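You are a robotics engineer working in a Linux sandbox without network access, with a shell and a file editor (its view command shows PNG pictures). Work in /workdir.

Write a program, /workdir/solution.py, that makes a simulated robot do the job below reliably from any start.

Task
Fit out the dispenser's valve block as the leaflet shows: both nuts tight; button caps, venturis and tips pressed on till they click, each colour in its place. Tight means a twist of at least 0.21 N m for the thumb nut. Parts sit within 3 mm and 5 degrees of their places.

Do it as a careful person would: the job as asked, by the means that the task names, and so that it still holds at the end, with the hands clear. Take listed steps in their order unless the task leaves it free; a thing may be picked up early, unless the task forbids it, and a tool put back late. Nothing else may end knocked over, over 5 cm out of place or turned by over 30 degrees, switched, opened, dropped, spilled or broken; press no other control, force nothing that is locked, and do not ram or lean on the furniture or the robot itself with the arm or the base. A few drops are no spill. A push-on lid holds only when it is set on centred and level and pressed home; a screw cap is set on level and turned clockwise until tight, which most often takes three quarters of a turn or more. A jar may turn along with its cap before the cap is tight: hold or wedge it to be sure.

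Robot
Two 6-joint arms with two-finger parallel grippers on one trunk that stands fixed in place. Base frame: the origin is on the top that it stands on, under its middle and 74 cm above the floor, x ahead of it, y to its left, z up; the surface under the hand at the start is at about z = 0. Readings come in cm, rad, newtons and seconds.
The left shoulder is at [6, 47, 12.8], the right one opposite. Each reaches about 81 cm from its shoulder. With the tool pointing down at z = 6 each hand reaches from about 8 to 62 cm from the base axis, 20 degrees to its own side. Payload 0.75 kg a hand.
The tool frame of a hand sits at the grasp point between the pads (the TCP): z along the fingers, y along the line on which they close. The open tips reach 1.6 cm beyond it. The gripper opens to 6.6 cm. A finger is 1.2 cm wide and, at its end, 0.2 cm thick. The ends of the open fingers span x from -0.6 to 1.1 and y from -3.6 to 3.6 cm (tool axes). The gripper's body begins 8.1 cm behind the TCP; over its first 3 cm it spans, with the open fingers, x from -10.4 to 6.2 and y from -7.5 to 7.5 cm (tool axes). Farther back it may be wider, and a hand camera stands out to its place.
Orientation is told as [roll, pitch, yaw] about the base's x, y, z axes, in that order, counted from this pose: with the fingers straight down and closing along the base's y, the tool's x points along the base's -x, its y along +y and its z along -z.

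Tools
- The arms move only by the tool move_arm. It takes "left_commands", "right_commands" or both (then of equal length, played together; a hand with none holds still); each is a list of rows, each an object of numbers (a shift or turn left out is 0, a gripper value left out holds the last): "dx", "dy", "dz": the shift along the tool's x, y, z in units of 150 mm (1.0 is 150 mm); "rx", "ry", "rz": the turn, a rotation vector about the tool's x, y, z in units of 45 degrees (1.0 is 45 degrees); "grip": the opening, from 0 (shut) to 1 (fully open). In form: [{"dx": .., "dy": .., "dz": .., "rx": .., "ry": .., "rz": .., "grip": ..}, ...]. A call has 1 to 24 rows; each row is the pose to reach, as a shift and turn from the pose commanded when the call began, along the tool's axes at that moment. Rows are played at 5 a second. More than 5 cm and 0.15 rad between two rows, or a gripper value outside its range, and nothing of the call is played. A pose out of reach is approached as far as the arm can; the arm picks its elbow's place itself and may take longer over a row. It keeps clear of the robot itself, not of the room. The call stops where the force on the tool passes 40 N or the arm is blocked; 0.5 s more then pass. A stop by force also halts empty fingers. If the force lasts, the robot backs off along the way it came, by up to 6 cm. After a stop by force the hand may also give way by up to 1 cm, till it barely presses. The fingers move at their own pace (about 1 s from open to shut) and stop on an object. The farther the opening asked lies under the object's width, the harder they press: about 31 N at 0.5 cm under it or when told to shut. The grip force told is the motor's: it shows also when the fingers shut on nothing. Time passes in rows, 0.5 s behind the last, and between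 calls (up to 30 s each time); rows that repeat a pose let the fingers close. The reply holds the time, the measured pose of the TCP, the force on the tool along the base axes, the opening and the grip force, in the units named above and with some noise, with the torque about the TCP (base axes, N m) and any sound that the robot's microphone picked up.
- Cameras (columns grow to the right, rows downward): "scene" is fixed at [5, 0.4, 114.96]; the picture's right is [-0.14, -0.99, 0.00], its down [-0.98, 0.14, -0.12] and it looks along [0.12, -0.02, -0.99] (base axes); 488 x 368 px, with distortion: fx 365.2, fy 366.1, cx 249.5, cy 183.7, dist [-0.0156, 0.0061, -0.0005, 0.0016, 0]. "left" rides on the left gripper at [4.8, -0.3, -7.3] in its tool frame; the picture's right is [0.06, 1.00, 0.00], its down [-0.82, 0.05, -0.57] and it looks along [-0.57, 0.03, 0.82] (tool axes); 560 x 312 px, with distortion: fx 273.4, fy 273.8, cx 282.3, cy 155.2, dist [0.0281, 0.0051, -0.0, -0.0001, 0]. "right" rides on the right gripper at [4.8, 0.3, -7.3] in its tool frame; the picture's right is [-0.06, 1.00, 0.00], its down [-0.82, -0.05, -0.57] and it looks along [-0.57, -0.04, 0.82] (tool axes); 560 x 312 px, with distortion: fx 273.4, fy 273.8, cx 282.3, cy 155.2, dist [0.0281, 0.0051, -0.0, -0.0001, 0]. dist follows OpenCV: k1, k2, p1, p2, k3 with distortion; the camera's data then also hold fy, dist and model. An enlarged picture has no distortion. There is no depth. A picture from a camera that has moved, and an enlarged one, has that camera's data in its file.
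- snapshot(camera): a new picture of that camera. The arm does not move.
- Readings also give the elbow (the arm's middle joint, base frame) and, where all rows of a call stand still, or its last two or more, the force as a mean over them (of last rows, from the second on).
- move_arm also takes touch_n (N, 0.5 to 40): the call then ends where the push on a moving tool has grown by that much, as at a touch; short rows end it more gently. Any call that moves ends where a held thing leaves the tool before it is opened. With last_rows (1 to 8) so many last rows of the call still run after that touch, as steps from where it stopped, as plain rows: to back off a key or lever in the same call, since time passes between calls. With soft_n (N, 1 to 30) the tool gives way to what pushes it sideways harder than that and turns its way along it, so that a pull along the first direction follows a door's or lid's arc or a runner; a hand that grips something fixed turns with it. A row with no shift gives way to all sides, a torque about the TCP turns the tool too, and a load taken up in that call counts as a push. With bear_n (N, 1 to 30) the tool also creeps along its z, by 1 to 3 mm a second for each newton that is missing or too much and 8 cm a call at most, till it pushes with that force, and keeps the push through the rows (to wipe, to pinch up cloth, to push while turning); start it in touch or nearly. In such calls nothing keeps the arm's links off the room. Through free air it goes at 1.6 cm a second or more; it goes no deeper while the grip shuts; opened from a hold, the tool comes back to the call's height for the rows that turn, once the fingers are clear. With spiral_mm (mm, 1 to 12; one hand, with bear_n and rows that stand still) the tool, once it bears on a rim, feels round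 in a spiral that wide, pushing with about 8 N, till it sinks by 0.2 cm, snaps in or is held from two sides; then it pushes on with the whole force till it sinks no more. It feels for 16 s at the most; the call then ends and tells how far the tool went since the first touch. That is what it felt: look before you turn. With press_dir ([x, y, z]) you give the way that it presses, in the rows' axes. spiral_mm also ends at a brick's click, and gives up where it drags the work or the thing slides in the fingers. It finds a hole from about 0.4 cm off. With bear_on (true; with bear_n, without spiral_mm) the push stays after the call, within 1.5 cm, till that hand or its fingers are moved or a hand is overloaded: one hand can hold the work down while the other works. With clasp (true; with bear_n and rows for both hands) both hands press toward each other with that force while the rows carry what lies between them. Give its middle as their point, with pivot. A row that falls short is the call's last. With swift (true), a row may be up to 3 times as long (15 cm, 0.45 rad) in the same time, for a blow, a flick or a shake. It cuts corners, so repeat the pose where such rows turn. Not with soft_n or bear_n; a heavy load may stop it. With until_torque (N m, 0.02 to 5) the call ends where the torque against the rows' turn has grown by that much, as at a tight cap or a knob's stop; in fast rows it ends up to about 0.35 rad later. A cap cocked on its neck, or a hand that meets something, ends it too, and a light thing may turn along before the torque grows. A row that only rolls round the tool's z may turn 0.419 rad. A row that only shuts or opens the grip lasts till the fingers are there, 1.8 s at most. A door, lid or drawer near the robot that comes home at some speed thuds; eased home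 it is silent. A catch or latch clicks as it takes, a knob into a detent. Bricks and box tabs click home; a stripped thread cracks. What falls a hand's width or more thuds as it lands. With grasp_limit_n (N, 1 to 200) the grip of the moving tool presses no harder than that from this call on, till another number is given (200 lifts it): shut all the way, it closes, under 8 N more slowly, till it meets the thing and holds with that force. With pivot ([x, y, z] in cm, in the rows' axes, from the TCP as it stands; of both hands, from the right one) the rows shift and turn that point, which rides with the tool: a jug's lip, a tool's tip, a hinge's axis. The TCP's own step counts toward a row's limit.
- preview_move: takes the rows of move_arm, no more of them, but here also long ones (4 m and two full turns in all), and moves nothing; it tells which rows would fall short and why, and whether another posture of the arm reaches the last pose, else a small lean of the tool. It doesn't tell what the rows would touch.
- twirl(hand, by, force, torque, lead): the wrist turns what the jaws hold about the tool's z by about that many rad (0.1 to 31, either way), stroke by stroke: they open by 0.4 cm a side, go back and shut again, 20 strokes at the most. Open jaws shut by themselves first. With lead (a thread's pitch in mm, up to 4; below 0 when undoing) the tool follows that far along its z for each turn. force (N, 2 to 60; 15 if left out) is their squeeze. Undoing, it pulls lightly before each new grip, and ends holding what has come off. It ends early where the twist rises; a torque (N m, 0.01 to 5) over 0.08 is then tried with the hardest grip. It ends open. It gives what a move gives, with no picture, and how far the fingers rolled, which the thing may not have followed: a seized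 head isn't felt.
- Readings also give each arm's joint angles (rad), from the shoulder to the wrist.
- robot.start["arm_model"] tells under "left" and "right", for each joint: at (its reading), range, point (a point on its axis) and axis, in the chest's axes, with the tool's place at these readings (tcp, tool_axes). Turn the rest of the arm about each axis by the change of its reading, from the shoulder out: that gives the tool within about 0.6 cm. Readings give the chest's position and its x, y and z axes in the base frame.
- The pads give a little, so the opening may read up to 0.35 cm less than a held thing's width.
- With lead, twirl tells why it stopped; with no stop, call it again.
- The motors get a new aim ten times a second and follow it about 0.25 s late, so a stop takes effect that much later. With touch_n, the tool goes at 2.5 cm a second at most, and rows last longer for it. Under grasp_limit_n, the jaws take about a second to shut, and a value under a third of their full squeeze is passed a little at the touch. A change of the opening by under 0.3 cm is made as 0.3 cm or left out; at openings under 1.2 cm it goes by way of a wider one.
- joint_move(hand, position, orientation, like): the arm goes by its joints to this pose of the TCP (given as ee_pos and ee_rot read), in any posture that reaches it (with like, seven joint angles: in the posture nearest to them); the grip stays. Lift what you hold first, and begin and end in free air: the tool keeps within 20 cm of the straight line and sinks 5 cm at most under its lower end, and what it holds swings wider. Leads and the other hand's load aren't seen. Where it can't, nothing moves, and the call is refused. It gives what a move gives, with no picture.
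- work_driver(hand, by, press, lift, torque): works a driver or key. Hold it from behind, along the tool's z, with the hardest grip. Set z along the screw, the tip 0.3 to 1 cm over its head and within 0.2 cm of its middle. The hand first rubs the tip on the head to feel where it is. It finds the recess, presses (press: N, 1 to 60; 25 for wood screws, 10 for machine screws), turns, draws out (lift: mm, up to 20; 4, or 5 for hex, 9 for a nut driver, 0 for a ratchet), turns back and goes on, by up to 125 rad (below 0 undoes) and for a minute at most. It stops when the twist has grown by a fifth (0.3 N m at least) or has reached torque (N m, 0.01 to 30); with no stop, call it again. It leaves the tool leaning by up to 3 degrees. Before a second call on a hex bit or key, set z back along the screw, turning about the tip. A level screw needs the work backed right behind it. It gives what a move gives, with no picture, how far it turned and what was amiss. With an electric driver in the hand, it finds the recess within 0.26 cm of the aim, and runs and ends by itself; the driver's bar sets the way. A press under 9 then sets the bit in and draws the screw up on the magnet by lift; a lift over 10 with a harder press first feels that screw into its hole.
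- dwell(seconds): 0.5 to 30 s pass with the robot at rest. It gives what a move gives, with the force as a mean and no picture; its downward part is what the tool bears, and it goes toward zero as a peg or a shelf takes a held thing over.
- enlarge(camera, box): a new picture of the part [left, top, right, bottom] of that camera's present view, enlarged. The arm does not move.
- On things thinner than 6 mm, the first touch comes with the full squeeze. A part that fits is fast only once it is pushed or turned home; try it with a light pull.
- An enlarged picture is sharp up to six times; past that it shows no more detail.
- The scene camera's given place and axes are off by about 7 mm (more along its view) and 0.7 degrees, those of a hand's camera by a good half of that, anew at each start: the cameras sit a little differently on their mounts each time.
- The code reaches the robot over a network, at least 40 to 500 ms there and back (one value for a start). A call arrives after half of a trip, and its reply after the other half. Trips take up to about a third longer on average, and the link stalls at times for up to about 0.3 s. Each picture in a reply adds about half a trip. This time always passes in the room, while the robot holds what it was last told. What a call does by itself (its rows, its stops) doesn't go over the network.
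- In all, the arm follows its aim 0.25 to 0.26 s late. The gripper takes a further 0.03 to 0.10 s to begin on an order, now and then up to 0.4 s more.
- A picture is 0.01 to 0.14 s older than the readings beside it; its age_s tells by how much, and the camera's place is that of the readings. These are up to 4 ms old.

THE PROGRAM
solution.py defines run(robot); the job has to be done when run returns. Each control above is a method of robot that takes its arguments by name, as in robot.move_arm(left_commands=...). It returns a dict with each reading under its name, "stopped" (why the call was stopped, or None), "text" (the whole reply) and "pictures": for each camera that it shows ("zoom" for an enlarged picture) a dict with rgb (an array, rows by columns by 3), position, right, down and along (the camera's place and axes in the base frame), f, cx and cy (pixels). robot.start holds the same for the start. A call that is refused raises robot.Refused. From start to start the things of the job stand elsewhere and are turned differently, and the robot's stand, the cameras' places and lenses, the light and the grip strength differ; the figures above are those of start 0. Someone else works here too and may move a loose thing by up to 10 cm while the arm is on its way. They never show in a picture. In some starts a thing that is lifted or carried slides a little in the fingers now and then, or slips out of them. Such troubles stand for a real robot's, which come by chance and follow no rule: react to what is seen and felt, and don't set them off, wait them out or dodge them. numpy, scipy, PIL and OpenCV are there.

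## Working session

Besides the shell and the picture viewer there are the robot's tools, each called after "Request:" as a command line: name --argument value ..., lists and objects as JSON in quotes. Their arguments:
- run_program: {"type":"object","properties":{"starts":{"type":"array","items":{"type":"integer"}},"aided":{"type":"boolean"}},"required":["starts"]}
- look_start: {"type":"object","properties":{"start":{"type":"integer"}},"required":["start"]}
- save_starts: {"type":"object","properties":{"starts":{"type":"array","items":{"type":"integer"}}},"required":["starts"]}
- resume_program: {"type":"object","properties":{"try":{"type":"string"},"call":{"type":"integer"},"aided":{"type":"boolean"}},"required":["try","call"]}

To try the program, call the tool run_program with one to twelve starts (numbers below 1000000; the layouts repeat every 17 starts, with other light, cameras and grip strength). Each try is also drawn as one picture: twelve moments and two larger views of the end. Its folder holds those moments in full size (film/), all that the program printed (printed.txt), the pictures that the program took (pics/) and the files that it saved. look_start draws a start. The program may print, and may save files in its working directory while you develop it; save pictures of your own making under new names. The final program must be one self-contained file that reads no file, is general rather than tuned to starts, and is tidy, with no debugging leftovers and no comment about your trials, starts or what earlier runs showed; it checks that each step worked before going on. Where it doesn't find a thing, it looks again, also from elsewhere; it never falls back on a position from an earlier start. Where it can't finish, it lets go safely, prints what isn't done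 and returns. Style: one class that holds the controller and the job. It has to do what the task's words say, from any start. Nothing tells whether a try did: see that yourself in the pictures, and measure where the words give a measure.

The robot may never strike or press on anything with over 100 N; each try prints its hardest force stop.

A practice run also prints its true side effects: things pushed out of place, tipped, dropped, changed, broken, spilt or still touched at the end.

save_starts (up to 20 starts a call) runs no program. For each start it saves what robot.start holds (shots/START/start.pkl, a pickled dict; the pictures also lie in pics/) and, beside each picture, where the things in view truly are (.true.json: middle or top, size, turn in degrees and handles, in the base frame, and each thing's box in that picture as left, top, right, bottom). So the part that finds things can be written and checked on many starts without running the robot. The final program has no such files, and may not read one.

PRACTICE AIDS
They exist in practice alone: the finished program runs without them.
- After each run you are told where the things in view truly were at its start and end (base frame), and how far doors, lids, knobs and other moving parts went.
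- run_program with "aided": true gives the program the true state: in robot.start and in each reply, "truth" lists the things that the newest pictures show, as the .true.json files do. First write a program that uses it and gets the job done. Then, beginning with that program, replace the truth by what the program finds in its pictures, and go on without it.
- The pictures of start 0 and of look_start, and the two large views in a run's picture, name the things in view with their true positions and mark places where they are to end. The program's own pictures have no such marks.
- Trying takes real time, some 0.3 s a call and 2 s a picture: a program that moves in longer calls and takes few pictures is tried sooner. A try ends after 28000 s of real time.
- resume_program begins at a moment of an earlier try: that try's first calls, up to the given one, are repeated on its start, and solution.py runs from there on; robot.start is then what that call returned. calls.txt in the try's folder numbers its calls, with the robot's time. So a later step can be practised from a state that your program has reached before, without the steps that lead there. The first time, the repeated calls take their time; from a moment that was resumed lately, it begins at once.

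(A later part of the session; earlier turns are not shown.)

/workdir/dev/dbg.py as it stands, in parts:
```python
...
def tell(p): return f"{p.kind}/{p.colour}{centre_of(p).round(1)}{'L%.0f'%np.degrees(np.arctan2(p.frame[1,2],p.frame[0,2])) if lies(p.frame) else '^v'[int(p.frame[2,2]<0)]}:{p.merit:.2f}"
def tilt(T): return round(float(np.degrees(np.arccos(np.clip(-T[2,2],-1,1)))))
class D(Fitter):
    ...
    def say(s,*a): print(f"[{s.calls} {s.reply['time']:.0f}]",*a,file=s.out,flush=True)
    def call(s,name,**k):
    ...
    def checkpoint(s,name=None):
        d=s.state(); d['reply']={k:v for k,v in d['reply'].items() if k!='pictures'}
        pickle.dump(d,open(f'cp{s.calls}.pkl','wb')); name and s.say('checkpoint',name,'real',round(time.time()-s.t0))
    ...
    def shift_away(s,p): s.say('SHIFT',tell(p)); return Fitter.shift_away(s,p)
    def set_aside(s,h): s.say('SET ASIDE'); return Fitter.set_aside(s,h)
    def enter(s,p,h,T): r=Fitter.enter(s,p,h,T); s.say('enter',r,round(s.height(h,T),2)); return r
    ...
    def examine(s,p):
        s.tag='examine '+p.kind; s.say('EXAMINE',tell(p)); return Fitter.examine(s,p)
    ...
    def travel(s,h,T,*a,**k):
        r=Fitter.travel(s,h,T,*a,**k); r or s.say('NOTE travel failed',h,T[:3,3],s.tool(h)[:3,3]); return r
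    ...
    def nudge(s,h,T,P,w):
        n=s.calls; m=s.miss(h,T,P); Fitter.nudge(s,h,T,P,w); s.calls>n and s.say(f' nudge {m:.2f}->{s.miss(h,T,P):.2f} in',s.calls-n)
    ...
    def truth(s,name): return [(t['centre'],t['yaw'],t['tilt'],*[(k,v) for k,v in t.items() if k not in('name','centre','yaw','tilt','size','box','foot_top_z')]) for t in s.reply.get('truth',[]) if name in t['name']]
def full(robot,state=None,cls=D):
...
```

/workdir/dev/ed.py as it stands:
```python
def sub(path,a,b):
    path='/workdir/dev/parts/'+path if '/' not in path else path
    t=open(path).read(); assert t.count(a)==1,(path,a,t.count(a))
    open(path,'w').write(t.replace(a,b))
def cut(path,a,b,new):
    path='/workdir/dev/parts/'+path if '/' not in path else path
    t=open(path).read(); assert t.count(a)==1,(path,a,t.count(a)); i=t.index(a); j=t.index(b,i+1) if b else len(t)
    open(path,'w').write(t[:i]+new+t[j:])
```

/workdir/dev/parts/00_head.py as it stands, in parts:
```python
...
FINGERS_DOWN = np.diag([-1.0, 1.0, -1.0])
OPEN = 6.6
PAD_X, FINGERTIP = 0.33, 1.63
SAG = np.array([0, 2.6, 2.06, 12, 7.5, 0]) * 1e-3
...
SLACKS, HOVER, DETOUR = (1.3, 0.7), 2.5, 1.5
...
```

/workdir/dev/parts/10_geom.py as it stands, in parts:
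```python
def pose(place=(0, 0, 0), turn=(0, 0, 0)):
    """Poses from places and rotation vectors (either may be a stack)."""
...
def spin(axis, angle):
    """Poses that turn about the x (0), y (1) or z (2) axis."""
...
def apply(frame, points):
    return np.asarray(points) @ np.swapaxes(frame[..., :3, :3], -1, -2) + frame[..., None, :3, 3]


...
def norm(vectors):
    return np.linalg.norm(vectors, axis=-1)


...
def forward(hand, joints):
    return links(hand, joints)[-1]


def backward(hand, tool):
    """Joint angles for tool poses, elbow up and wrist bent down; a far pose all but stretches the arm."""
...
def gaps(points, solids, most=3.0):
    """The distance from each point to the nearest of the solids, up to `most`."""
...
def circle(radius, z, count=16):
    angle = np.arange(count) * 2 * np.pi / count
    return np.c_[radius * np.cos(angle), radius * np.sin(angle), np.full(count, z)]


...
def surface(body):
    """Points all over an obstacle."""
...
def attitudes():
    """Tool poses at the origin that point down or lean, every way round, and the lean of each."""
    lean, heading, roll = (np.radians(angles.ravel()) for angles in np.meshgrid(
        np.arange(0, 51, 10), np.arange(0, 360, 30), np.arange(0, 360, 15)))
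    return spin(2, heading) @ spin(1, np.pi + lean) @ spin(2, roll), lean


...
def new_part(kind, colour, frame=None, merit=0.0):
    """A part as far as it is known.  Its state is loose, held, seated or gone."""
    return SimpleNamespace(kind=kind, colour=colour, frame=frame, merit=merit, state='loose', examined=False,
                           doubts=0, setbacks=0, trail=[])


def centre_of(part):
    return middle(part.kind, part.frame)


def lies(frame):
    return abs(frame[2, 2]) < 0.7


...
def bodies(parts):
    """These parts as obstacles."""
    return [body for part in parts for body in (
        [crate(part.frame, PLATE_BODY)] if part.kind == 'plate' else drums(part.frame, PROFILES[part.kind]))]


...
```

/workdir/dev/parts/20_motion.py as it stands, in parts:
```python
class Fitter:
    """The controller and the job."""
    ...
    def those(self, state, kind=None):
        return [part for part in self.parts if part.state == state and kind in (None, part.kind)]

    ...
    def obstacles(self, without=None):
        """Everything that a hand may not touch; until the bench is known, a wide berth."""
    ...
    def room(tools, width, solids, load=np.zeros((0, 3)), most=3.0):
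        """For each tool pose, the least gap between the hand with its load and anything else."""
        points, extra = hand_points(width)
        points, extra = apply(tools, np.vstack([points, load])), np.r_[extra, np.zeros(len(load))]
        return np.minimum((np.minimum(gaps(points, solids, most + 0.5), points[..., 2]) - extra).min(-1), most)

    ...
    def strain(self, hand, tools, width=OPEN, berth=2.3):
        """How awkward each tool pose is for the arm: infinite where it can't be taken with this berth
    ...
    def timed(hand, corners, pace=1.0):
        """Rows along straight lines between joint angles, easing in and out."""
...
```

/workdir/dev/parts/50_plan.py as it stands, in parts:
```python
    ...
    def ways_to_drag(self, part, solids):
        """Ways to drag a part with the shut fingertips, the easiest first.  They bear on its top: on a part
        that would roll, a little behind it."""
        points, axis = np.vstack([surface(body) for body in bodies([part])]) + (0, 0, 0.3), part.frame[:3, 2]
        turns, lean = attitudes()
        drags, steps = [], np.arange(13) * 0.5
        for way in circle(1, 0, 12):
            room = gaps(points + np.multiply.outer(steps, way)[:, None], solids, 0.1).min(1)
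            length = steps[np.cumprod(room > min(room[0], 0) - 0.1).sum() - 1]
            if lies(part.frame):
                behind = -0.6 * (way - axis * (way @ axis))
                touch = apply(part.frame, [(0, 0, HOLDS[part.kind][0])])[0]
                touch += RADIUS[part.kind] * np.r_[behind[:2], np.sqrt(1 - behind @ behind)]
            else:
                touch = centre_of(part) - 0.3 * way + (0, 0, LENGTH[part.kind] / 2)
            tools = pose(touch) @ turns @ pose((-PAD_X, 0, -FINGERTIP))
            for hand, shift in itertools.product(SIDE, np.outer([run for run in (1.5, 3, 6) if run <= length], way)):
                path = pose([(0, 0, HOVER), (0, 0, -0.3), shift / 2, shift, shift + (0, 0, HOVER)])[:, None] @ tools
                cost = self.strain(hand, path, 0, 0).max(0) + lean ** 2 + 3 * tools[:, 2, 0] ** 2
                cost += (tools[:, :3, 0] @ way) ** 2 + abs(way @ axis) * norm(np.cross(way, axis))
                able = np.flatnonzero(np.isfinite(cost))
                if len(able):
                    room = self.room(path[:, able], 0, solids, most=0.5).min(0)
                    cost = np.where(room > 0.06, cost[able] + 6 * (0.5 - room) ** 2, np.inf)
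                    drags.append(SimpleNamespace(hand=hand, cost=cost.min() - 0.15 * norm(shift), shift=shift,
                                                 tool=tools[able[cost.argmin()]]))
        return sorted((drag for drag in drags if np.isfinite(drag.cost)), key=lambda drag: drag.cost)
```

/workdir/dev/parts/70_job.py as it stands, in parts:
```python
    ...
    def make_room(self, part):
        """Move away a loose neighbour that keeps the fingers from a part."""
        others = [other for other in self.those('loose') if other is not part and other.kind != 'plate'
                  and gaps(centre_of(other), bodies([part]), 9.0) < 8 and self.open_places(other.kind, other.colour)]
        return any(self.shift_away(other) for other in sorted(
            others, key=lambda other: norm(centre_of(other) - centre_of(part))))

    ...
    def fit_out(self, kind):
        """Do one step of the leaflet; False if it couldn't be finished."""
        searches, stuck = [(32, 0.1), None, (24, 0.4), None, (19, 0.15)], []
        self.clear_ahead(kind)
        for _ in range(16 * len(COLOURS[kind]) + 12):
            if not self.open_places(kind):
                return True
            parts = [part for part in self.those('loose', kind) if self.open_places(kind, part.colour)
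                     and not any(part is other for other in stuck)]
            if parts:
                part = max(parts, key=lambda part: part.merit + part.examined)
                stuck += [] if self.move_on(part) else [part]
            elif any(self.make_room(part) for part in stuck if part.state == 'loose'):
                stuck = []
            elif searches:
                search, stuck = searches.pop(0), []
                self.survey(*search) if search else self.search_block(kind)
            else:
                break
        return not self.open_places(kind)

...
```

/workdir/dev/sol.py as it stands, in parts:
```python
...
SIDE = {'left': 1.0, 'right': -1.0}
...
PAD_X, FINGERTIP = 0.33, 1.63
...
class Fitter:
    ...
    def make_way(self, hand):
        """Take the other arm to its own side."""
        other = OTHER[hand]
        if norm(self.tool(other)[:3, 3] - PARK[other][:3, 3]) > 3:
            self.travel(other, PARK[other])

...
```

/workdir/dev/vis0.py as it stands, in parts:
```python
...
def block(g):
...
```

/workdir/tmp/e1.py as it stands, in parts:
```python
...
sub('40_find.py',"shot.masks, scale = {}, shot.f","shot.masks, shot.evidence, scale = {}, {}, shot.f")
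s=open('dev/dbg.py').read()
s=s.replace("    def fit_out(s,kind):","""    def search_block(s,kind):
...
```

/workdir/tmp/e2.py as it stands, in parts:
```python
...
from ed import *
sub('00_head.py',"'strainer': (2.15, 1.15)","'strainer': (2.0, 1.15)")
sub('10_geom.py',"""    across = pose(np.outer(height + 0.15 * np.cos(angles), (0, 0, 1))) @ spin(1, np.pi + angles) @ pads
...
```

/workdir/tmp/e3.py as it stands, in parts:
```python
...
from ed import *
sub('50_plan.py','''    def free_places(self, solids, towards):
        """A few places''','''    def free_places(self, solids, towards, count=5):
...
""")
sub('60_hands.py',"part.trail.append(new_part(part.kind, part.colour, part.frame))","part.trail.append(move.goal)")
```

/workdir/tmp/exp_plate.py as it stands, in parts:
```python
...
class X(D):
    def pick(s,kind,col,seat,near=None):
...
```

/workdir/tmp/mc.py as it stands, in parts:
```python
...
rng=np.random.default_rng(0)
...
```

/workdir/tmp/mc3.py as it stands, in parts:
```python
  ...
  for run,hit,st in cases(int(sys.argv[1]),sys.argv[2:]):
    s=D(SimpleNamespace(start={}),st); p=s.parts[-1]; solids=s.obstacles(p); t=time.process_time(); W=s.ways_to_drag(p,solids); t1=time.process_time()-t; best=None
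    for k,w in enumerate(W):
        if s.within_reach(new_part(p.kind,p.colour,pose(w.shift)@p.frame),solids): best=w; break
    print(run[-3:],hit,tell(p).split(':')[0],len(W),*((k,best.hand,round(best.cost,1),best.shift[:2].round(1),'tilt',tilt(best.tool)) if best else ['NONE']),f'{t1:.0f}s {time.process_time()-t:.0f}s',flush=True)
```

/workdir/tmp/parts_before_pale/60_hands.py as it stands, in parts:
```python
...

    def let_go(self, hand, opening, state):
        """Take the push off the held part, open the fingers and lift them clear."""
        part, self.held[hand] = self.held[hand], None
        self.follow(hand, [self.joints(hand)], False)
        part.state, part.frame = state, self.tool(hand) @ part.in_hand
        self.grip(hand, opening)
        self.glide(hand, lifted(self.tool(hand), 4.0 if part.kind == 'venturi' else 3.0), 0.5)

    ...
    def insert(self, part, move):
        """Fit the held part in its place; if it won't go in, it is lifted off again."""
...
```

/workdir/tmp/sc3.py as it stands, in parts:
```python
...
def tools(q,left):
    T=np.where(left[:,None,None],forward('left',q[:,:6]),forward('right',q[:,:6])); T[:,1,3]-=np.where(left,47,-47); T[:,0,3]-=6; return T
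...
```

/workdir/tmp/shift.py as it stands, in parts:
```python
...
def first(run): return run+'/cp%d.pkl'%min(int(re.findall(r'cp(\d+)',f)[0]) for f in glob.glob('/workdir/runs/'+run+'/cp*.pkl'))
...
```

```bash
cd /workdir && python - <<'E'
import sys; sys.path.insert(0,'dev')
from ed import *
sub('60_hands.py','''    def let_go(self, hand, opening, state):''','''    def drag(self, part):
        """Drag a part that the fingers can't get round toward a place where they can; False if there is no way."""
        solids = self.obstacles(part)
        drags = self.ways_to_drag(part, solids)
        useful = (drag for drag in drags if self.within_reach(
            new_part(part.kind, None, pose(drag.shift) @ part.frame), solids))
        drag = next(itertools.chain(useful, drags), None)
        if drag:
            self.make_way(drag.hand)
            if self.travel(drag.hand, drag.path[0], True, SHUT):
                self.nudge(drag.hand, drag.path[0], [(0, 0, FINGERTIP)], 0.15)
                self.follow(drag.hand, self.timed(drag.hand, backward(drag.hand, drag.path), 0.15))
                self.tried[drag.hand].append(drag.path[1])
                part.frame, part.examined = pose(drag.shift) @ part.frame, False
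        return drag is not None

    def let_go(self, hand, opening, state):''')
sub('00_head.py','OPEN = 6.6\n','OPEN, SHUT = 6.6, 0.05\n')
sub('50_plan.py','''                path = pose([(0, 0, HOVER), (0, 0, -0.3), shift / 2, shift, shift + (0, 0, HOVER)])[:, None] @ tools
                cost = self.strain(hand, path, 0, 0).max(0)''','''                moves = np.outer((0, 0, 0.5, 1, 1), shift) + np.outer((HOVER, -0.3, -0.3, -0.3, HOVER), (0, 0, 1))
                paths = pose(moves)[:, None] @ tools
                cost = self.strain(hand, paths, SHUT, 0).max(0)''')
sub('50_plan.py','self.room(path[:, able], 0, solids','self.room(paths[:, able], SHUT, solids')
sub('50_plan.py','tool=tools[able[cost.argmin()]]))','path=paths[:, able[cost.argmin()]]))')
sub('70_job.py','elif any(self.make_room(part) for part in stuck','elif any(self.make_room(part) or self.drag(part) for part in stuck')
sub('dev/dbg.py','''    def set_aside(s,h)''','''    def drag(s,p):
        c=centre_of(p); t=tell(p); s.tag='drag'; r=Fitter.drag(s,p); s.say('NOTE DRAG',t,r,centre_of(p)-c); return r
    def set_aside(s,h)''')
E
cat >> dev/drop.py <<'E'
class DragTest(D):
    def ways_to_drag(s,p,solids):
        W=[w for w in D.ways_to_drag(s,p,solids) if norm(w.shift)>2]; s.pick=W[s.rng.integers(len(W))] if W else None; return [s.pick] if W else []
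    def within_reach(s,*a): return True
    def follow(s,h,path,*a,**k):
        if s.tag!='drag' or len(path)<12 or norm((forward(h,path[0])-s.pick.path[0])[:3,3])>0.5: return D.follow(s,h,path,*a,**k)
        r=D.follow(s,h,path,*a,**k); s.call('snapshot',camera='scene'); return r
    def fit_out(s,kind):
        s.rng=np.random.default_rng(int(abs(s.block[0,3])*1e4)); s.checkpoint()
        for p in [p for p in s.those('loose') if p.kind!='plate']:
            if p.state!='loose': continue
            s.examine(p)
            if not p.examined: continue
            c=centre_of(p); F=p.frame; s.call('snapshot',camera='scene'); near=lambda at: min(s.truth(p.kind),key=lambda t:norm((t[0]-at)[:2]),default=None)
            t0=near(c)
            if not s.drag(p): continue
            w=s.pick; way=w.shift/norm(w.shift); s.examine(p)
            q=min(s.those('loose',p.kind),key=lambda q:norm(centre_of(q)-c-w.shift)+9*(q.colour!=p.colour)); d=centre_of(q)-c
            s.say('RESULT',p.kind,'L%.0f'%np.degrees(np.arccos(abs(way@F[:3,2]))) if lies(F) else 'up','tilt',tilt(w.path[0]),'edge',round(abs(w.path[0][:3,0]@way),1),'want',round(norm(w.shift),1),'got',round(d@way,1),round(np.cross(way,d)[2],1),'L' if lies(q.frame) else 'up',q is p)
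        raise SystemExit
E
python dev/build.py; cat > solution.py <<'E'
import sys
sys.path.insert(0,'/workdir/dev')
from drop import *
def run(robot): full(robot,None,DragTest)
E
```

```text
(no output)
```

Request:
run_program --starts '[1,2,3]' --aided true

```text
start 1: the program ran to its end; ended at 780 s after 347 calls; force stops 0; side effects: none; picture: runs/043_start1/film.png
truly, at the start (base frame, cm): inlet strainer middle [35.1, 23.9, 1.4], turned -174.0 degrees; inlet strainer middle [49.8, 41.0, 1.4], turned -21.0 degrees; inlet strainer middle [22.8, 34.9, 1.4], turned 24.0 degrees; inlet strainer middle [45.1, 45.8, 1.4], turned 54.0 degrees; retaining plate middle [43.3, 3.9, 1.8], turned -85.0 degrees; venturi middle [24.7, 27.6, 1.2], turned -47.0 degrees; metering tip middle [22.2, -33.9, 0.8], turned -151.0 degrees; button cap middle [47.4, -38.3, 0.9], turned -60.0 degrees; venturi middle [21.2, 48.5, 1.2], turned 100.0 degrees; metering tip middle [52.3, -25.2, 0.8], turned 11.0 degrees; button cap middle [43.6, -26.9, 2.7], turned -105.0 degrees; venturi middle [49.5, 50.8, 1.2], turned 84.0 degrees; metering tip middle [35.4, -46.5, 0.8], turned -96.0 degrees; button cap middle [28.1, -41.5, 0.9], turned -107.0 degrees; venturi middle [48.4, 28.9, 1.2], turned -41.0 degrees; metering tip middle [32.2, -45.3, 0.7], turned 13.0 degrees
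truly, at the end (base frame, cm): inlet strainer middle [32.7, 24.2, 1.1], turned -119.0 degrees; inlet strainer middle [48.5, 42.5, 1.1], turned 8.0 degrees; inlet strainer middle [20.7, 34.7, 1.1], turned 63.0 degrees; inlet strainer middle [45.1, 45.8, 1.4], turned 54.0 degrees; retaining plate middle [43.3, 3.9, 1.8], turned -85.0 degrees; venturi middle [24.1, 27.2, 1.1], turned -140.0 degrees; metering tip middle [22.7, -33.7, 0.8], turned -147.0 degrees; button cap middle [47.8, -33.6, 0.9], turned -61.0 degrees; venturi middle [20.8, 50.5, 1.1], turned 97.0 degrees; button cap middle [43.6, -26.8, 2.7], turned -105.0 degrees; venturi middle [50.1, 50.7, 1.2], turned -8.0 degrees; metering tip middle [35.1, -47.8, 0.7], turned -103.0 degrees; venturi middle [48.4, 28.6, 1.2], turned -129.0 degrees; metering tip middle [31.9, -45.4, 0.8], turned -161.0 degrees; button cap middle [44.5, -14.9, 0.9], turned 113.0 degrees; thumb nut middle [50.8, -12.2, 0.8], turned -106.0 degrees

start 2: the program ran to its end; ended at 914 s after 347 calls; force stops 0; side effects: none; picture: runs/043_start2/film.png
truly, at the start (base frame, cm): inlet strainer middle [20.0, 24.1, 1.4], turned 80.0 degrees; inlet strainer middle [16.8, 32.8, 1.4], turned -110.0 degrees; inlet strainer middle [25.8, 43.6, 1.4], turned 122.0 degrees; inlet strainer middle [38.0, 17.8, 1.4], turned 5.0 degrees; retaining plate middle [44.5, 3.5, 1.8], turned -90.0 degrees; venturi middle [50.7, 19.5, 1.2], turned -149.0 degrees; metering tip middle [49.2, -32.8, 0.7], turned 30.0 degrees; button cap middle [36.9, -15.9, 0.9], turned -108.0 degrees; venturi middle [27.4, 35.7, 1.2], turned 170.0 degrees; metering tip middle [25.0, -36.1, 0.7], turned -72.0 degrees; button cap middle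 [36.6, -46.5, 0.9], turned 38.0 degrees; venturi middle [49.9, 28.7, 1.2], turned -135.0 degrees; metering tip middle [53.3, -23.7, 0.7], turned -22.0 degrees; button cap middle [49.0, -22.4, 0.9], turned -132.0 degrees; venturi middle [59.9, 31.7, 1.2], turned 43.0 degrees; metering tip middle [49.6, -9.7, 0.7], turned -15.0 degrees
truly, at the end (base frame, cm): inlet strainer middle [20.0, 22.0, 1.1], turned 25.0 degrees; inlet strainer middle [17.0, 32.9, 1.4], turned -110.0 degrees; inlet strainer middle [38.1, 20.9, 1.1], turned -3.0 degrees; retaining plate middle [44.5, 3.5, 1.8], turned -90.0 degrees; venturi middle [51.3, 18.4, 1.2], turned -61.0 degrees; metering tip middle [48.8, -32.8, 0.8], turned -143.0 degrees; button cap middle [41.9, -15.6, 0.9], turned -107.0 degrees; venturi middle [26.6, 35.9, 1.1], turned 174.0 degrees; metering tip middle [24.5, -34.7, 0.7], turned 111.0 degrees; button cap middle [36.8, -41.0, 0.9], turned 37.0 degrees; venturi middle [50.7, 27.8, 1.1], turned -47.0 degrees; metering tip middle [53.6, -23.6, 0.8], turned -21.0 degrees; button cap middle [50.7, -20.2, 0.9], turned -131.0 degrees; venturi middle [60.6, 30.9, 1.1], turned -47.0 degrees; metering tip middle [48.4, -9.4, 0.8], turned 166.0 degrees; button cap middle [44.8, -45.9, 0.9], turned -143.0 degrees

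start 3: the program ran to its end; ended at 731 s after 320 calls; force stops 0; side effects: none; picture: runs/043_start3/film.png
truly, at the start (base frame, cm): inlet strainer middle [28.3, 46.0, 1.4], turned -28.0 degrees; inlet strainer middle [45.2, 32.4, 1.4], turned -33.0 degrees; inlet strainer middle [33.6, 13.2, 1.4], turned -168.0 degrees; retaining plate middle [44.5, -6.5, 1.8], turned -90.0 degrees; venturi middle [45.5, 45.2, 1.2], turned -110.0 degrees; metering tip middle [48.2, -41.0, 0.8], turned -159.0 degrees; button cap middle [26.4, -44.2, 0.9], turned -78.0 degrees; venturi middle [55.1, 22.4, 1.2], turned 40.0 degrees; metering tip middle [37.7, -7.6, 0.7], turned -140.0 degrees; button cap middle [40.8, -54.6, 0.9], turned -90.0 degrees; venturi middle [16.1, 28.1, 1.2], turned 120.0 degrees; metering tip middle [35.9, -53.0, 0.8], turned -78.0 degrees; button cap middle [29.5, -54.0, 0.9], turned -39.0 degrees; venturi middle [15.0, 36.2, 1.2], turned -156.0 degrees; metering tip middle [24.5, -27.9, 0.7], turned -71.0 degrees; button cap middle [48.2, -49.1, 0.9], turned -178.0 degrees
truly, at the end (base frame, cm): inlet strainer middle [30.2, 45.7, 1.1], turned -63.0 degrees; inlet strainer middle [45.2, 32.7, 1.4], turned -33.0 degrees; inlet strainer middle [31.4, 13.5, 1.1], turned -110.0 degrees; inlet strainer middle [24.6, 16.0, 1.1], turned 31.0 degrees; retaining plate middle [44.5, -6.5, 1.8], turned -90.0 degrees; venturi middle [45.7, 45.1, 1.1], turned -19.0 degrees; metering tip middle [48.1, -41.1, 0.8], turned -134.0 degrees; button cap middle [24.5, -43.0, 0.9], turned -80.0 degrees; venturi middle [55.0, 22.2, 1.2], turned -149.0 degrees; metering tip middle [37.7, -7.5, 0.8], turned -140.0 degrees; button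 cap middle [42.1, -56.3, 0.9], turned -89.0 degrees; venturi middle [15.5, 27.8, 1.2], turned -145.0 degrees; metering tip middle [35.7, -52.3, 0.7], turned 110.0 degrees; button cap middle [32.1, -54.1, 0.9], turned -39.0 degrees; venturi middle [15.0, 36.2, 1.2], turned -156.0 degrees; metering tip middle [24.4, -27.2, 0.8], turned 120.0 degrees
```

```bash
cd /workdir && grep -h RESULT runs/043_*/log.txt | cut -d']' -f2 | sort -k2,2 -k3,3V; grep -hE 'TEXT|Traceback|Error' runs/043_*/log.txt | cut -c1-160 | head
```

```text
 RESULT cap up tilt 0 edge 0.0 want 3.0 got 2.1 0.2 up True
 RESULT cap up tilt 0 edge 0.0 want 3.0 got 2.2 -0.1 up True
 RESULT cap up tilt 0 edge 0.0 want 3.0 got 2.4 -0.0 up True
 RESULT cap up tilt 0 edge 0.0 want 3.0 got 2.7 -0.3 up True
 RESULT cap up tilt 0 edge 0.0 want 6.0 got 0.4 -0.3 up False
 RESULT cap up tilt 0 edge 0.0 want 6.0 got 4.6 -0.4 up True
 RESULT cap up tilt 0 edge 0.0 want 6.0 got 5.0 0.2 up False
 RESULT cap up tilt 0 edge 0.0 want 6.0 got 5.1 0.4 up True
 RESULT cap up tilt 0 edge 0.0 want 6.0 got 5.2 -0.3 up True
 RESULT cap up tilt 10 edge 0.0 want 3.0 got 0.1 0.0 up False
 RESULT cap up tilt 10 edge 0.0 want 3.0 got 2.3 -0.0 up True
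 RESULT cap up tilt 10 edge 0.3 want 6.0 got 5.5 -0.0 up True
 RESULT nut up tilt 0 edge 0.0 want 3.0 got 0.2 -0.4 up False
 RESULT nut up tilt 0 edge 0.0 want 3.0 got 0.5 -0.2 up False
 RESULT nut up tilt 0 edge 0.0 want 3.0 got 2.1 -0.1 up True
 RESULT nut up tilt 10 edge 0.0 want 3.0 got 2.8 -0.1 up True
 RESULT nut up tilt 10 edge 0.3 want 3.0 got 2.2 -0.2 up True
 RESULT strainer up tilt 0 edge 0.0 want 3.0 got -0.2 -0.0 up False
 RESULT strainer up tilt 0 edge 0.0 want 3.0 got 0.0 0.0 up False
 RESULT strainer up tilt 0 edge 0.0 want 3.0 got 1.9 -0.3 L True
 RESULT strainer up tilt 0 edge 0.0 want 3.0 got 2.0 0.4 L True
 RESULT strainer up tilt 0 edge 0.0 want 3.0 got 2.4 -0.3 L True
 RESULT strainer up tilt 0 edge 0.0 want 3.0 got 3.1 -0.0 L True
 RESULT strainer up tilt 0 edge 0.0 want 6.0 got -8.8 -3.0 up False
 RESULT strainer up tilt 0 edge 0.0 want 6.0 got 13.1 15.1 L False
 RESULT strainer up tilt 0 edge 0.0 want 6.0 got 6.0 -0.0 up True
 RESULT strainer up tilt 10 edge 0.0 want 3.0 got 2.1 0.3 L True
 RESULT strainer up tilt 10 edge 0.0 want 3.0 got 2.6 -0.2 up True
 RESULT strainer up tilt 30 edge 0.5 want 3.0 got 2.2 -0.2 L True
 RESULT tip L1 tilt 10 edge 0.0 want 6.0 got -0.4 -0.5 L False
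 RESULT tip L8 tilt 10 edge 0.3 want 6.0 got -0.3 0.1 L False
 RESULT tip L11 tilt 10 edge 0.0 want 3.0 got -0.1 -0.0 L False
 RESULT tip L15 tilt 0 edge 0.0 want 3.0 got -0.0 0.1 L False
 RESULT tip L30 tilt 0 edge 0.0 want 6.0 got 0.1 -0.5 L False
 RESULT tip L42 tilt 0 edge 0.0 want 3.0 got 0.5 -0.5 L False
 RESULT tip L43 tilt 0 edge 0.0 want 3.0 got 0.3 -0.2 L False
 RESULT tip L49 tilt 0 edge 0.0 want 6.0 got 0.5 0.5 L False
 RESULT tip L50 tilt 0 edge 0.0 want 3.0 got 0.5 -0.6 L False
 RESULT tip L65 tilt 0 edge 0.0 want 6.0 got 1.3 0.4 L False
 RESULT tip L75 tilt 20 edge 0.0 want 3.0 got 3.0 0.0 L True
 RESULT tip L78 tilt 0 edge 0.3 want 6.0 got 1.4 -0.4 L False
 RESULT venturi L10 tilt 0 edge 0.0 want 6.0 got 0.2 -0.4 L False
 RESULT venturi L19 tilt 0 edge 0.0 want 3.0 got 0.3 -0.2 L False
 RESULT venturi L31 tilt 0 edge 0.0 want 3.0 got 0.3 -0.6 L False
 RESULT venturi L36 tilt 0 edge 0.0 want 3.0 got 0.4 0.5 L False
 RESULT venturi L44 tilt 0 edge 0.0 want 3.0 got 0.9 0.8 L False
 RESULT venturi L47 tilt 0 edge 0.0 want 6.0 got 0.4 0.5 L False
 RESULT venturi L50 tilt 0 edge 0.0 want 3.0 got 0.6 -0.5 L False
 RESULT venturi L59 tilt 0 edge 0.0 want 3.0 got 1.1 0.6 L False
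 RESULT venturi L59 tilt 10 edge 0.3 want 3.0 got -0.1 -0.0 L False
 RESULT venturi L77 tilt 20 edge 0.2 want 3.0 got 1.1 0.2 L True
 RESULT venturi L81 tilt 20 edge 0.3 want 3.0 got 1.9 0.4 L False
 RESULT venturi L85 tilt 40 edge 0.0 want 3.0 got -0.0 0.0 L True
[123 242] TEXT snapshot None taken
[127 261] TEXT snapshot None taken
[136 277] TEXT snapshot None taken
[140 293] TEXT snapshot None taken
[149 310] TEXT snapshot None taken
[152 324] TEXT snapshot None taken
[160 338] TEXT snapshot None taken
[164 356] TEXT snapshot None taken
[177 374] TEXT snapshot None taken
[182 392] TEXT snapshot None taken
```

```bash
cd /workdir && python - <<'E'
import sys; sys.path.insert(0,'dev')
from ed import *
cut('50_plan.py','    def ways_to_drag(',None,'''    def ways_to_shove(self, part, solids):
        """Ways to shove a part with the shut fingertips, the easiest first.  They come down behind it
        or, if it can roll away under them, on its rear flank."""
        points, centre = np.vstack([surface(body) for body in bodies([part])]), centre_of(part)
        (turns, lean), steps, shoves = attitudes(), np.arange(13) * 0.5, []
        for way in apply(spin(2, np.arctan2(*part.frame[1::-1, 2])), circle(1, 0, 12)):
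            room = gaps(points + np.multiply.outer(steps, way)[:, None] + (0, 0, 0.3), solids, 0.1).min(1)
            length = steps[np.cumprod(room > min(room[0], 0) - 0.1).sum() - 1]
            along = abs(way @ part.frame[:3, 2])
            rear = ((centre - points) @ way).max() + (-0.15 if lies(part.frame) and along < 0.3 else 0.3)
            touch = np.r_[(centre - rear * way)[:2], points[:, 2].min() + 0.55]
            tools = pose(touch - 0.5 * np.outer(np.abs(turns[:, :3, 0] @ way), way)) @ turns
            tools = tools @ pose((-PAD_X, 0, -FINGERTIP))
            awkward = lean ** 2 + 3 * turns[:, 2, 0] ** 2 + (turns[:, :3, 0] @ way) ** 2 + 4 * along * (1 - along)
            awkward[turns[:, :3, 2] @ way < -0.55] = np.inf
            for hand, shift in itertools.product(SIDE, np.outer([run for run in (2, 3.5, 6) if run <= length], way)):
                moves = np.outer((0, 0, 0.5, 1, 1), shift) + np.outer((1, 0, 0, 0, 1), (0, 0, HOVER + 1))
                paths = pose(moves)[:, None] @ tools
                cost = self.strain(hand, paths, SHUT, 0).max(0) + awkward
                able = np.flatnonzero(np.isfinite(cost))
                if len(able):
                    room = self.room(paths[:, able], SHUT, solids, most=0.5).min(0)
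                    cost = np.where(room > 0.03, cost[able] + 6 * (0.5 - room) ** 2, np.inf)
                    shoves.append(SimpleNamespace(hand=hand, cost=cost.min() - 0.15 * norm(shift),
                                                  goal=pose(shift - 0.3 * way) @ part.frame,
                                                  path=paths[:, able[cost.argmin()]]))
        return sorted((shove for shove in shoves if np.isfinite(shove.cost)), key=lambda shove: shove.cost)
''')
cut('60_hands.py','    def drag(self, part):','    def let_go(','''    def shove(self, part):
        """Shove a part that the fingers can't get round toward a place where they can; False if there is no way."""
        solids = self.obstacles(part)
        shoves = self.ways_to_shove(part, solids)
        useful = (shove for shove in shoves if self.within_reach(new_part(part.kind, None, shove.goal), solids))
        shove = next(itertools.chain(useful, shoves), None)
        if shove:
            hand, path = shove.hand, shove.path
            self.make_way(hand)
            if self.travel(hand, path[0], True, SHUT):
                self.nudge(hand, path[0], [(0, 0, FINGERTIP)], 0.15)
                self.follow(hand, self.timed(hand, backward(hand, path), 0.15))
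                self.tried[hand].append(path[1])
                part.frame, part.examined = shove.goal, False
        return shove is not None

''')
sub('70_job.py','self.drag(part)','self.shove(part)')
sub('dev/dbg.py','''    def drag(s,p):
        c=centre_of(p); t=tell(p); s.tag='drag'; r=Fitter.drag(s,p); s.say('NOTE DRAG',t,r,centre_of(p)-c); return r''','''    def shove(s,p):
        c=centre_of(p); t=tell(p); s.tag='shove'; r=Fitter.shove(s,p); s.say('NOTE SHOVE',t,r,centre_of(p)-c); return r''')
cut('dev/drop.py','class DragTest',None,'''class DragTest(D):
    def ways_to_shove(s,p,solids):
        W=[w for w in D.ways_to_shove(s,p,solids) if norm((w.goal-p.frame)[:3,3])>2.5]; s.pick=W[s.rng.integers(len(W))] if W else None; return [s.pick] if W else []
    def within_reach(s,*a): return True
    def look_for(s,*a): pass
    def fit_out(s,kind):
        s.rng=np.random.default_rng(int(abs(s.block[0,3])*1e4)); s.checkpoint()
        for p in [p for p in s.those('loose') if p.kind!='plate']:
            if p.state!='loose': continue
            s.examine(p)
            if not p.examined: continue
            c=centre_of(p); F=p.frame
            if not s.shove(p): continue
            w=s.pick; shift=(w.goal-F)[:3,3]; way=shift/norm(shift); s.examine(p)
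            q=min(s.those('loose',p.kind),key=lambda q:norm(centre_of(q)-c-shift)+9*(q.colour!=p.colour)); d=centre_of(q)-c
            s.say('RESULT',p.kind,'L%.0f'%np.degrees(np.arccos(min(1,abs(way@F[:3,2])))) if lies(F) else 'up','tilt',tilt(w.path[0]),'edge',round(abs(w.path[0][:3,0]@way),1),'want',round(norm(shift),1),'got',round(d@way,1),round(np.cross(way,d)[2],1),'L' if lies(q.frame) else 'up',q is p)
        raise SystemExit
''')
sub('tmp/mc3.py','W=s.ways_to_drag(p,solids)','W=s.ways_to_shove(p,solids)')
sub('tmp/mc3.py','pose(w.shift)@p.frame','w.goal')
sub('tmp/mc3.py',"best.shift[:2].round(1),'tilt',tilt(best.tool)","(best.goal-p.frame)[:2,3].round(1),'tilt',tilt(best.path[0])")
E
python dev/build.py; (timeout 570 python tmp/mc3.py 1 > tmp/s1.txt 2>&1 &  timeout 570 python tmp/mc3.py 2 > tmp/s2.txt 2>&1; wait); sed 's/  */ /g' tmp/s1.txt tmp/s2.txt | grep -v 'ock on [nc]' | cut -c1-200
```

```text
t93 free strainer/pale[9.9 6.8 1.2]L31 1 NONE 2s 2s
t93 free strainer/pale[6.9 5.1 1.2]L-36 1 NONE 1s 1s
t93 free strainer/pale[11.3 4.5 1.2]L178 0 NONE 2s 2s
t93 free strainer/pale[8.9 6.1 1.2]L-22 3 NONE 1s 2s
t93 block strainer/pale[11.6 8.9 1.2]L-91 0 NONE 2s 2s
t93 block strainer/pale[11.6 7.9 1.2]L101 0 NONE 2s 2s
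t93 block strainer/pale[27.4 6.9 1.2]L82 6 0 left -0.1 [0.8 5.6] tilt 10 4s 5s
t93 rests strainer/pale[29.3 6.6 1.2]L-20 12 0 left -0.4 [1.9 5.4] tilt 30 5s 5s
t93 block nut/black[ 24.9 -24.2 1.4]L-31 11 0 right -0.4 [ 4.9 -3. ] tilt 30 8s 8s
t93 free cap/yellow[ 0.5 -8.2 0.9]^ 0 NONE 1s 1s
t93 block cap/yellow[ 22.9 -24.2 0.9]^ 3 0 right 0.4 [5.7 0. ] tilt 30 6s 6s
t93 board venturi/black[18. 30.3 1.1]L-74 4 0 left 1.4 [-1.3 -5.5] tilt 10 3s 3s
t93 free venturi/black[11.3 8.2 1.1]L-83 1 NONE 3s 3s
t93 free venturi/black[-3.4 22.8 1.1]L-98 12 NONE 1s 2s
t93 block venturi/black[15.2 11.4 1.1]L-178 3 0 left 0.2 [-0.2 5.7] tilt 30 3s 3s
t93 free venturi/black[9.7 1.2 1.1]L45 0 NONE 1s 1s
t93 block venturi/black[11.6 11.1 1.1]L-171 11 0 left 0.1 [-3.2 -0.5] tilt 20 2s 2s
t93 block tip/pink[ 12.1 -16.2 0.8]L91 0 NONE 5s 5s
t93 block tip/pink[11.8 -9.3 0.8]L-80 0 NONE 4s 4s
t93 free tip/pink[ 7.5 -10.3 0.8]L-105 0 NONE 3s 3s
t93 block tip/pink[ 16.8 -24.4 0.8]L-34 2 0 right 0.4 [-1. -1.4] tilt 20 5s 5s
t93 easel tip/pink[ 44.3 -27.7 0.8]L122 18 0 right -0.4 [ 3. -4.8] tilt 20 9s 9s
t93 free tip/pink[ 8. -17.6 0.8]L41 20 1 right 0.7 [-1.1 1.3] tilt 20 3s 3s
t93 board tip/pink[ 27.8 -29. 0.8]L165 6 0 right 0.5 [1.5 5.5] tilt 20 7s 7s
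t93 block tip/pink[11.2 -4.3 0.8]L17 0 NONE 4s 4s
t93 free tip/pink[ 10.7 -14.6 0.8]L140 0 NONE 3s 3s
t93 block tip/pink[ 21.8 -25. 0.8]L-97 4 0 right 0.7 [ 5.7 -0.7] tilt 30 6s 6s
t93 board tip/pink[ 35.3 -39.5 0.8]L-126 9 0 right -0.7 [ 4.6 -3.4] tilt 20 4s 4s
t93 free tip/pink[ 10.9 -10.3 0.8]L3 0 NONE 4s 4s
t93 trunk tip/pink[6.2 1.2 0.8]L-76 0 NONE 1s 1s
t93 block tip/pink[ 16.7 -24.9 0.8]L-32 9 0 right -0.0 [-1.7 -2.7] tilt 10 5s 5s
t93 board tip/pink[ 23.3 -28.7 0.8]L-20 4 0 right 0.6 [5.6 1. ] tilt 0 5s 5s
t95 free strainer/pale[69.7 19.1 1.2]L71 3 NONE 0s 1s
t95 rests strainer/pale[48. -1.7 1.2]L-79 0 NONE 1s 1s
t95 block strainer/pale[21. 8.6 1.2]L99 6 0 left 0.2 [-0.9 5.6] tilt 10 5s 5s
t95 block nut/black[ 31.9 -24.1 0.8]^ 0 NONE 6s 6s
t95 board venturi/black[41.9 15. 1.1]L163 9 0 left -0.4 [-5.6 -1.3] tilt 10 5s 5s
t95 block tip/pink[ 21.5 -19.9 0.8]L110 3 0 right 1.1 [-1. -5.6] tilt 20 9s 9s
t95 block tip/pink[ 37.3 -20.3 0.8]L-129 9 0 right -0.6 [ 4.5 -3.6] tilt 30 11s 11s
t95 block tip/pink[ 36.8 -10.9 0.8]L-78 9 0 right 0.1 [ 1.2 -5.6] tilt 20 14s 14s
t95 block tip/pink[ 31.3 -25. 0.8]L75 7 0 right -0.5 [-1.5 -5.5] tilt 30 9s 9s
101 block nut/black[ 26.5 -14.5 1.4]L150 0 NONE 5s 5s
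101 board tip/pink[ 35.7 -39.9 0.8]L-14 9 0 right 0.1 [-1.4 -5.5] tilt 30 3s 3s
101 board tip/pink[ 32.8 -18.1 0.8]L0 6 0 right 0.0 [-5.7 -0. ] tilt 0 7s 7s
101 board tip/pink[ 33.7 -40.3 0.8]L150 15 0 right -0.7 [-2.8 -5. ] tilt 20 3s 3s
101 free tip/pink[ 33.5 -18.1 0.8]L-1 6 0 right 0.0 [-5.7 0.1] tilt 0 8s 8s
100 free strainer/pale[38.8 -3. 1.2]L-105 10 0 right -0.3 [-1.5 5.5] tilt 10 4s 4s
100 board strainer/pale[33. 20. 1.2]L-10 4 0 left -0.2 [ 5.6 -1. ] tilt 30 2s 2s
100 rests strainer/pale[39.1 -1. 1.2]L-93 2 0 right 0.7 [-0.1 -3.2] tilt 20 5s 5s
100 block strainer/pale[36.9 10. 1.2]L119 4 NONE 1s 2s
100 rests strainer/pale[37.4 7.7 1.2]L9 1 0 left 1.0 [-0.3 1.7] tilt 20 1s 1s
100 block cap/yellow[ 31.4 -19.1 0.9]v 0 NONE 8s 8s
100 block venturi/black[26.5 18.5 1.1]L-133 6 0 left -0.3 [-5.4 -1.7] tilt 10 3s 3s
100 free venturi/black[44.9 27.5 1.1]L-73 9 0 left 0.1 [1.3 5.5] tilt 10 5s 5s
100 block tip/pink[ 22.6 -18.9 0.8]L17 10 0 right -0.3 [ 1.7 -5.5] tilt 30 8s 8s
100 block tip/pink[ 21. -12.7 0.8]L-92 5 1 right 0.5 [-0.2 -5.7] tilt 10 12s 12s
100 block tip/pink[ 24.1 -18.9 0.8]L-31 6 0 right -0.2 [-5.7 0.1] tilt 10 7s 7s
ock on venturi/black[30.3 -6.2 5. ]L54 0 NONE 0s 0s
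ock on venturi/black[29.9 -5.8 5. ]L30 0 NONE 2s 2s
ock on venturi/black[ 29.9 -14.1 5. ]L-171 2 0 right 1.4 [1.7 0.3] tilt 30 5s 6s
ock on venturi/black[ 29.2 -14.4 5. ]L2 1 NONE 6s 6s
ock on venturi/black[30.3 -5.7 5. ]L-10 1 0 right 1.7 [ 1.7 -0.3] tilt 30 7s 7s
ock on venturi/black[30.3 5.6 5. ]L-168 1 0 left 2.4 [1.7 0.4] tilt 30 4s 4s
ock on venturi/black[29.4 0.5 5. ]L16 2 NONE 4s 5s
ock on venturi/black[ 29. -12.1 5. ]L179 4 1 right 1.7 [ 3.2 -0.1] tilt 30 7s 8s
ock on venturi/black[30.1 -6.7 5. ]L39 0 NONE 0s 0s
ock on venturi/black[ 30.2 -19.6 5. ]L8 1 0 right 0.6 [1.7 0.2] tilt 30 4s 5s
ock on venturi/black[26.3 1. 5. ]L-172 11 10 left 2.4 [ 5.3 -2.1] tilt 30 6s 7s
ock on venturi/black[33.3 -0.4 5. ]L-171 3 0 left 1.3 [-1.7 -0.3] tilt 50 7s 7s
ock on venturi/black[ 33.3 -13.6 5. ]L160 2 NONE 5s 5s
ock on venturi/black[26. 5.7 5. ]L-148 8 0 left -0.0 [-3. 4.8] tilt 20 7s 7s
ock on tip/pink[ 26.8 -12.1 4.6]L18 4 NONE 8s 8s
ock on tip/pink[28.4 -7.9 4.6]L8 0 NONE 8s 8s
ock on tip/pink[ 28. -18.1 4.6]L-156 1 NONE 9s 10s
ock on tip/pink[29. 0.9 4.6]L-138 0 NONE 7s 7s
ock on tip/pink[ 24.7 -11.8 4.6]L-32 9 0 right 0.0 [-0.9 -1.4] tilt 20 6s 6s
ock on tip/pink[26.3 -0.3 4.6]L-54 14 2 right 0.8 [-3.2 -0.3] tilt 10 8s 8s
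ock on tip/pink[ 24.9 -15. 4.6]L83 0 NONE 2s 2s
ock on tip/pink[ 29.1 -14.6 4.6]L-140 0 NONE 5s 5s
```

Request:
run_program --starts '[1,2,3]' --aided true

```text
start 1: the program ran to its end; ended at 718 s after 302 calls; force stops 1, the hardest at 58 N; side effects: none; picture: runs/044_start1/film.png
truly, at the start (base frame, cm): inlet strainer middle [35.1, 23.9, 1.4], turned -174.0 degrees; inlet strainer middle [49.8, 41.0, 1.4], turned -21.0 degrees; inlet strainer middle [22.8, 34.9, 1.4], turned 24.0 degrees; inlet strainer middle [45.1, 45.8, 1.4], turned 54.0 degrees; retaining plate middle [43.3, 3.9, 1.8], turned -85.0 degrees; venturi middle [24.7, 27.6, 1.2], turned -47.0 degrees; metering tip middle [22.2, -33.9, 0.8], turned -151.0 degrees; button cap middle [47.4, -38.3, 0.9], turned -60.0 degrees; venturi middle [21.2, 48.5, 1.2], turned 100.0 degrees; metering tip middle [52.3, -25.2, 0.8], turned 11.0 degrees; button cap middle [43.6, -26.9, 2.7], turned -105.0 degrees; venturi middle [49.5, 50.8, 1.2], turned 84.0 degrees; metering tip middle [35.4, -46.5, 0.8], turned -96.0 degrees; button cap middle [28.1, -41.5, 0.9], turned -107.0 degrees; venturi middle [48.4, 28.9, 1.2], turned -41.0 degrees; metering tip middle [32.2, -45.3, 0.7], turned 13.0 degrees
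truly, at the end (base frame, cm): inlet strainer middle [38.8, 23.0, 1.4], turned -176.0 degrees; inlet strainer middle [53.6, 40.4, 1.4], turned -21.0 degrees; inlet strainer middle [23.2, 34.6, 1.4], turned 23.0 degrees; inlet strainer middle [49.9, 42.9, 1.4], turned 68.0 degrees; retaining plate middle [43.4, 3.9, 1.8], turned -84.0 degrees; venturi middle [22.7, 28.8, 1.1], turned 19.0 degrees; metering tip middle [17.4, -30.9, 0.7], turned -148.0 degrees; button cap middle [50.8, -38.3, 0.9], turned -57.0 degrees; venturi middle [21.2, 48.5, 1.2], turned 100.0 degrees; metering tip middle [55.9, -25.6, 0.8], turned 18.0 degrees; button cap middle [43.6, -26.9, 2.7], turned -105.0 degrees; venturi middle [49.8, 56.8, 1.1], turned 169.0 degrees; metering tip middle [36.1, -39.8, 0.8], turned 89.0 degrees; button cap middle [27.1, -45.1, 0.9], turned -107.0 degrees; venturi middle [46.9, 33.3, 1.1], turned 69.0 degrees; metering tip middle [33.2, -48.6, 0.7], turned 19.0 degrees

start 2: the program ran to its end; ended at 897 s after 315 calls; force stops 0; side effects: none; picture: runs/044_start2/film.png
truly, at the start (base frame, cm): inlet strainer middle [20.0, 24.1, 1.4], turned 80.0 degrees; inlet strainer middle [16.8, 32.8, 1.4], turned -110.0 degrees; inlet strainer middle [25.8, 43.6, 1.4], turned 122.0 degrees; inlet strainer middle [38.0, 17.8, 1.4], turned 5.0 degrees; retaining plate middle [44.5, 3.5, 1.8], turned -90.0 degrees; venturi middle [50.7, 19.5, 1.2], turned -149.0 degrees; metering tip middle [49.2, -32.8, 0.7], turned 30.0 degrees; button cap middle [36.9, -15.9, 0.9], turned -108.0 degrees; venturi middle [27.4, 35.7, 1.2], turned 170.0 degrees; metering tip middle [25.0, -36.1, 0.7], turned -72.0 degrees; button cap middle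 [36.6, -46.5, 0.9], turned 38.0 degrees; venturi middle [49.9, 28.7, 1.2], turned -135.0 degrees; metering tip middle [53.3, -23.7, 0.7], turned -22.0 degrees; button cap middle [49.0, -22.4, 0.9], turned -132.0 degrees; venturi middle [59.9, 31.7, 1.2], turned 43.0 degrees; metering tip middle [49.6, -9.7, 0.7], turned -15.0 degrees
truly, at the end (base frame, cm): inlet strainer middle [20.9, 27.7, 1.4], turned 93.0 degrees; inlet strainer middle [12.1, 35.1, 1.4], turned -120.0 degrees; inlet strainer middle [22.5, 42.6, 1.4], turned 116.0 degrees; inlet strainer middle [36.9, 14.1, 1.4], turned 17.0 degrees; retaining plate middle [44.5, 3.5, 1.8], turned -90.0 degrees; venturi middle [51.3, 16.7, 1.1], turned -46.0 degrees; metering tip middle [45.0, -35.3, 0.7], turned 27.0 degrees; button cap middle [38.4, -10.1, 0.9], turned -105.0 degrees; venturi middle [26.3, 29.9, 1.1], turned 157.0 degrees; button cap middle [38.4, -43.4, 0.9], turned 37.0 degrees; venturi middle [52.4, 27.8, 1.1], turned -51.0 degrees; metering tip middle [57.4, -27.1, 0.8], turned 141.0 degrees; button cap middle [51.8, -20.7, 0.9], turned -132.0 degrees; venturi middle [55.9, 39.7, 1.2], turned -119.0 degrees; metering tip middle [49.6, -7.1, 0.8], turned -29.0 degrees; button cap middle [42.6, -45.1, 0.9], turned -147.0 degrees

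start 3: the program ran to its end; ended at 787 s after 306 calls; force stops 0; side effects: none; picture: runs/044_start3/film.png
truly, at the start (base frame, cm): inlet strainer middle [28.3, 46.0, 1.4], turned -28.0 degrees; inlet strainer middle [45.2, 32.4, 1.4], turned -33.0 degrees; inlet strainer middle [33.6, 13.2, 1.4], turned -168.0 degrees; retaining plate middle [44.5, -6.5, 1.8], turned -90.0 degrees; venturi middle [45.5, 45.2, 1.2], turned -110.0 degrees; metering tip middle [48.2, -41.0, 0.8], turned -159.0 degrees; button cap middle [26.4, -44.2, 0.9], turned -78.0 degrees; venturi middle [55.1, 22.4, 1.2], turned 40.0 degrees; metering tip middle [37.7, -7.6, 0.7], turned -140.0 degrees; button cap middle [40.8, -54.6, 0.9], turned -90.0 degrees; venturi middle [16.1, 28.1, 1.2], turned 120.0 degrees; metering tip middle [35.9, -53.0, 0.8], turned -78.0 degrees; button cap middle [29.5, -54.0, 0.9], turned -39.0 degrees; venturi middle [15.0, 36.2, 1.2], turned -156.0 degrees; metering tip middle [24.5, -27.9, 0.7], turned -71.0 degrees; button cap middle [48.2, -49.1, 0.9], turned -178.0 degrees
truly, at the end (base frame, cm): inlet strainer middle [27.2, 51.8, 1.4], turned -22.0 degrees; inlet strainer middle [47.6, 26.3, 1.1], turned 0.0 degrees; inlet strainer middle [37.5, 13.0, 1.4], turned -166.0 degrees; retaining plate middle [44.5, -6.5, 1.8], turned -90.0 degrees; venturi middle [47.2, 50.8, 1.1], turned 161.0 degrees; metering tip middle [54.2, -35.3, 0.8], turned 44.0 degrees; button cap middle [27.5, -40.8, 0.9], turned -78.0 degrees; venturi middle [55.3, 25.5, 1.1], turned -18.0 degrees; metering tip middle [39.9, -10.2, 0.7], turned -150.0 degrees; button cap middle [46.3, -56.6, 0.9], turned -94.0 degrees; venturi middle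 [13.8, 23.4, 1.1], turned -140.0 degrees; metering tip middle [38.9, -58.6, 0.8], turned 104.0 degrees; button cap middle [27.7, -56.8, 0.9], turned -41.0 degrees; venturi middle [15.2, 38.8, 1.2], turned 117.0 degrees; metering tip middle [24.5, -33.5, 0.7], turned -84.0 degrees; button cap middle [53.5, -46.4, 0.9], turned 179.0 degrees
```

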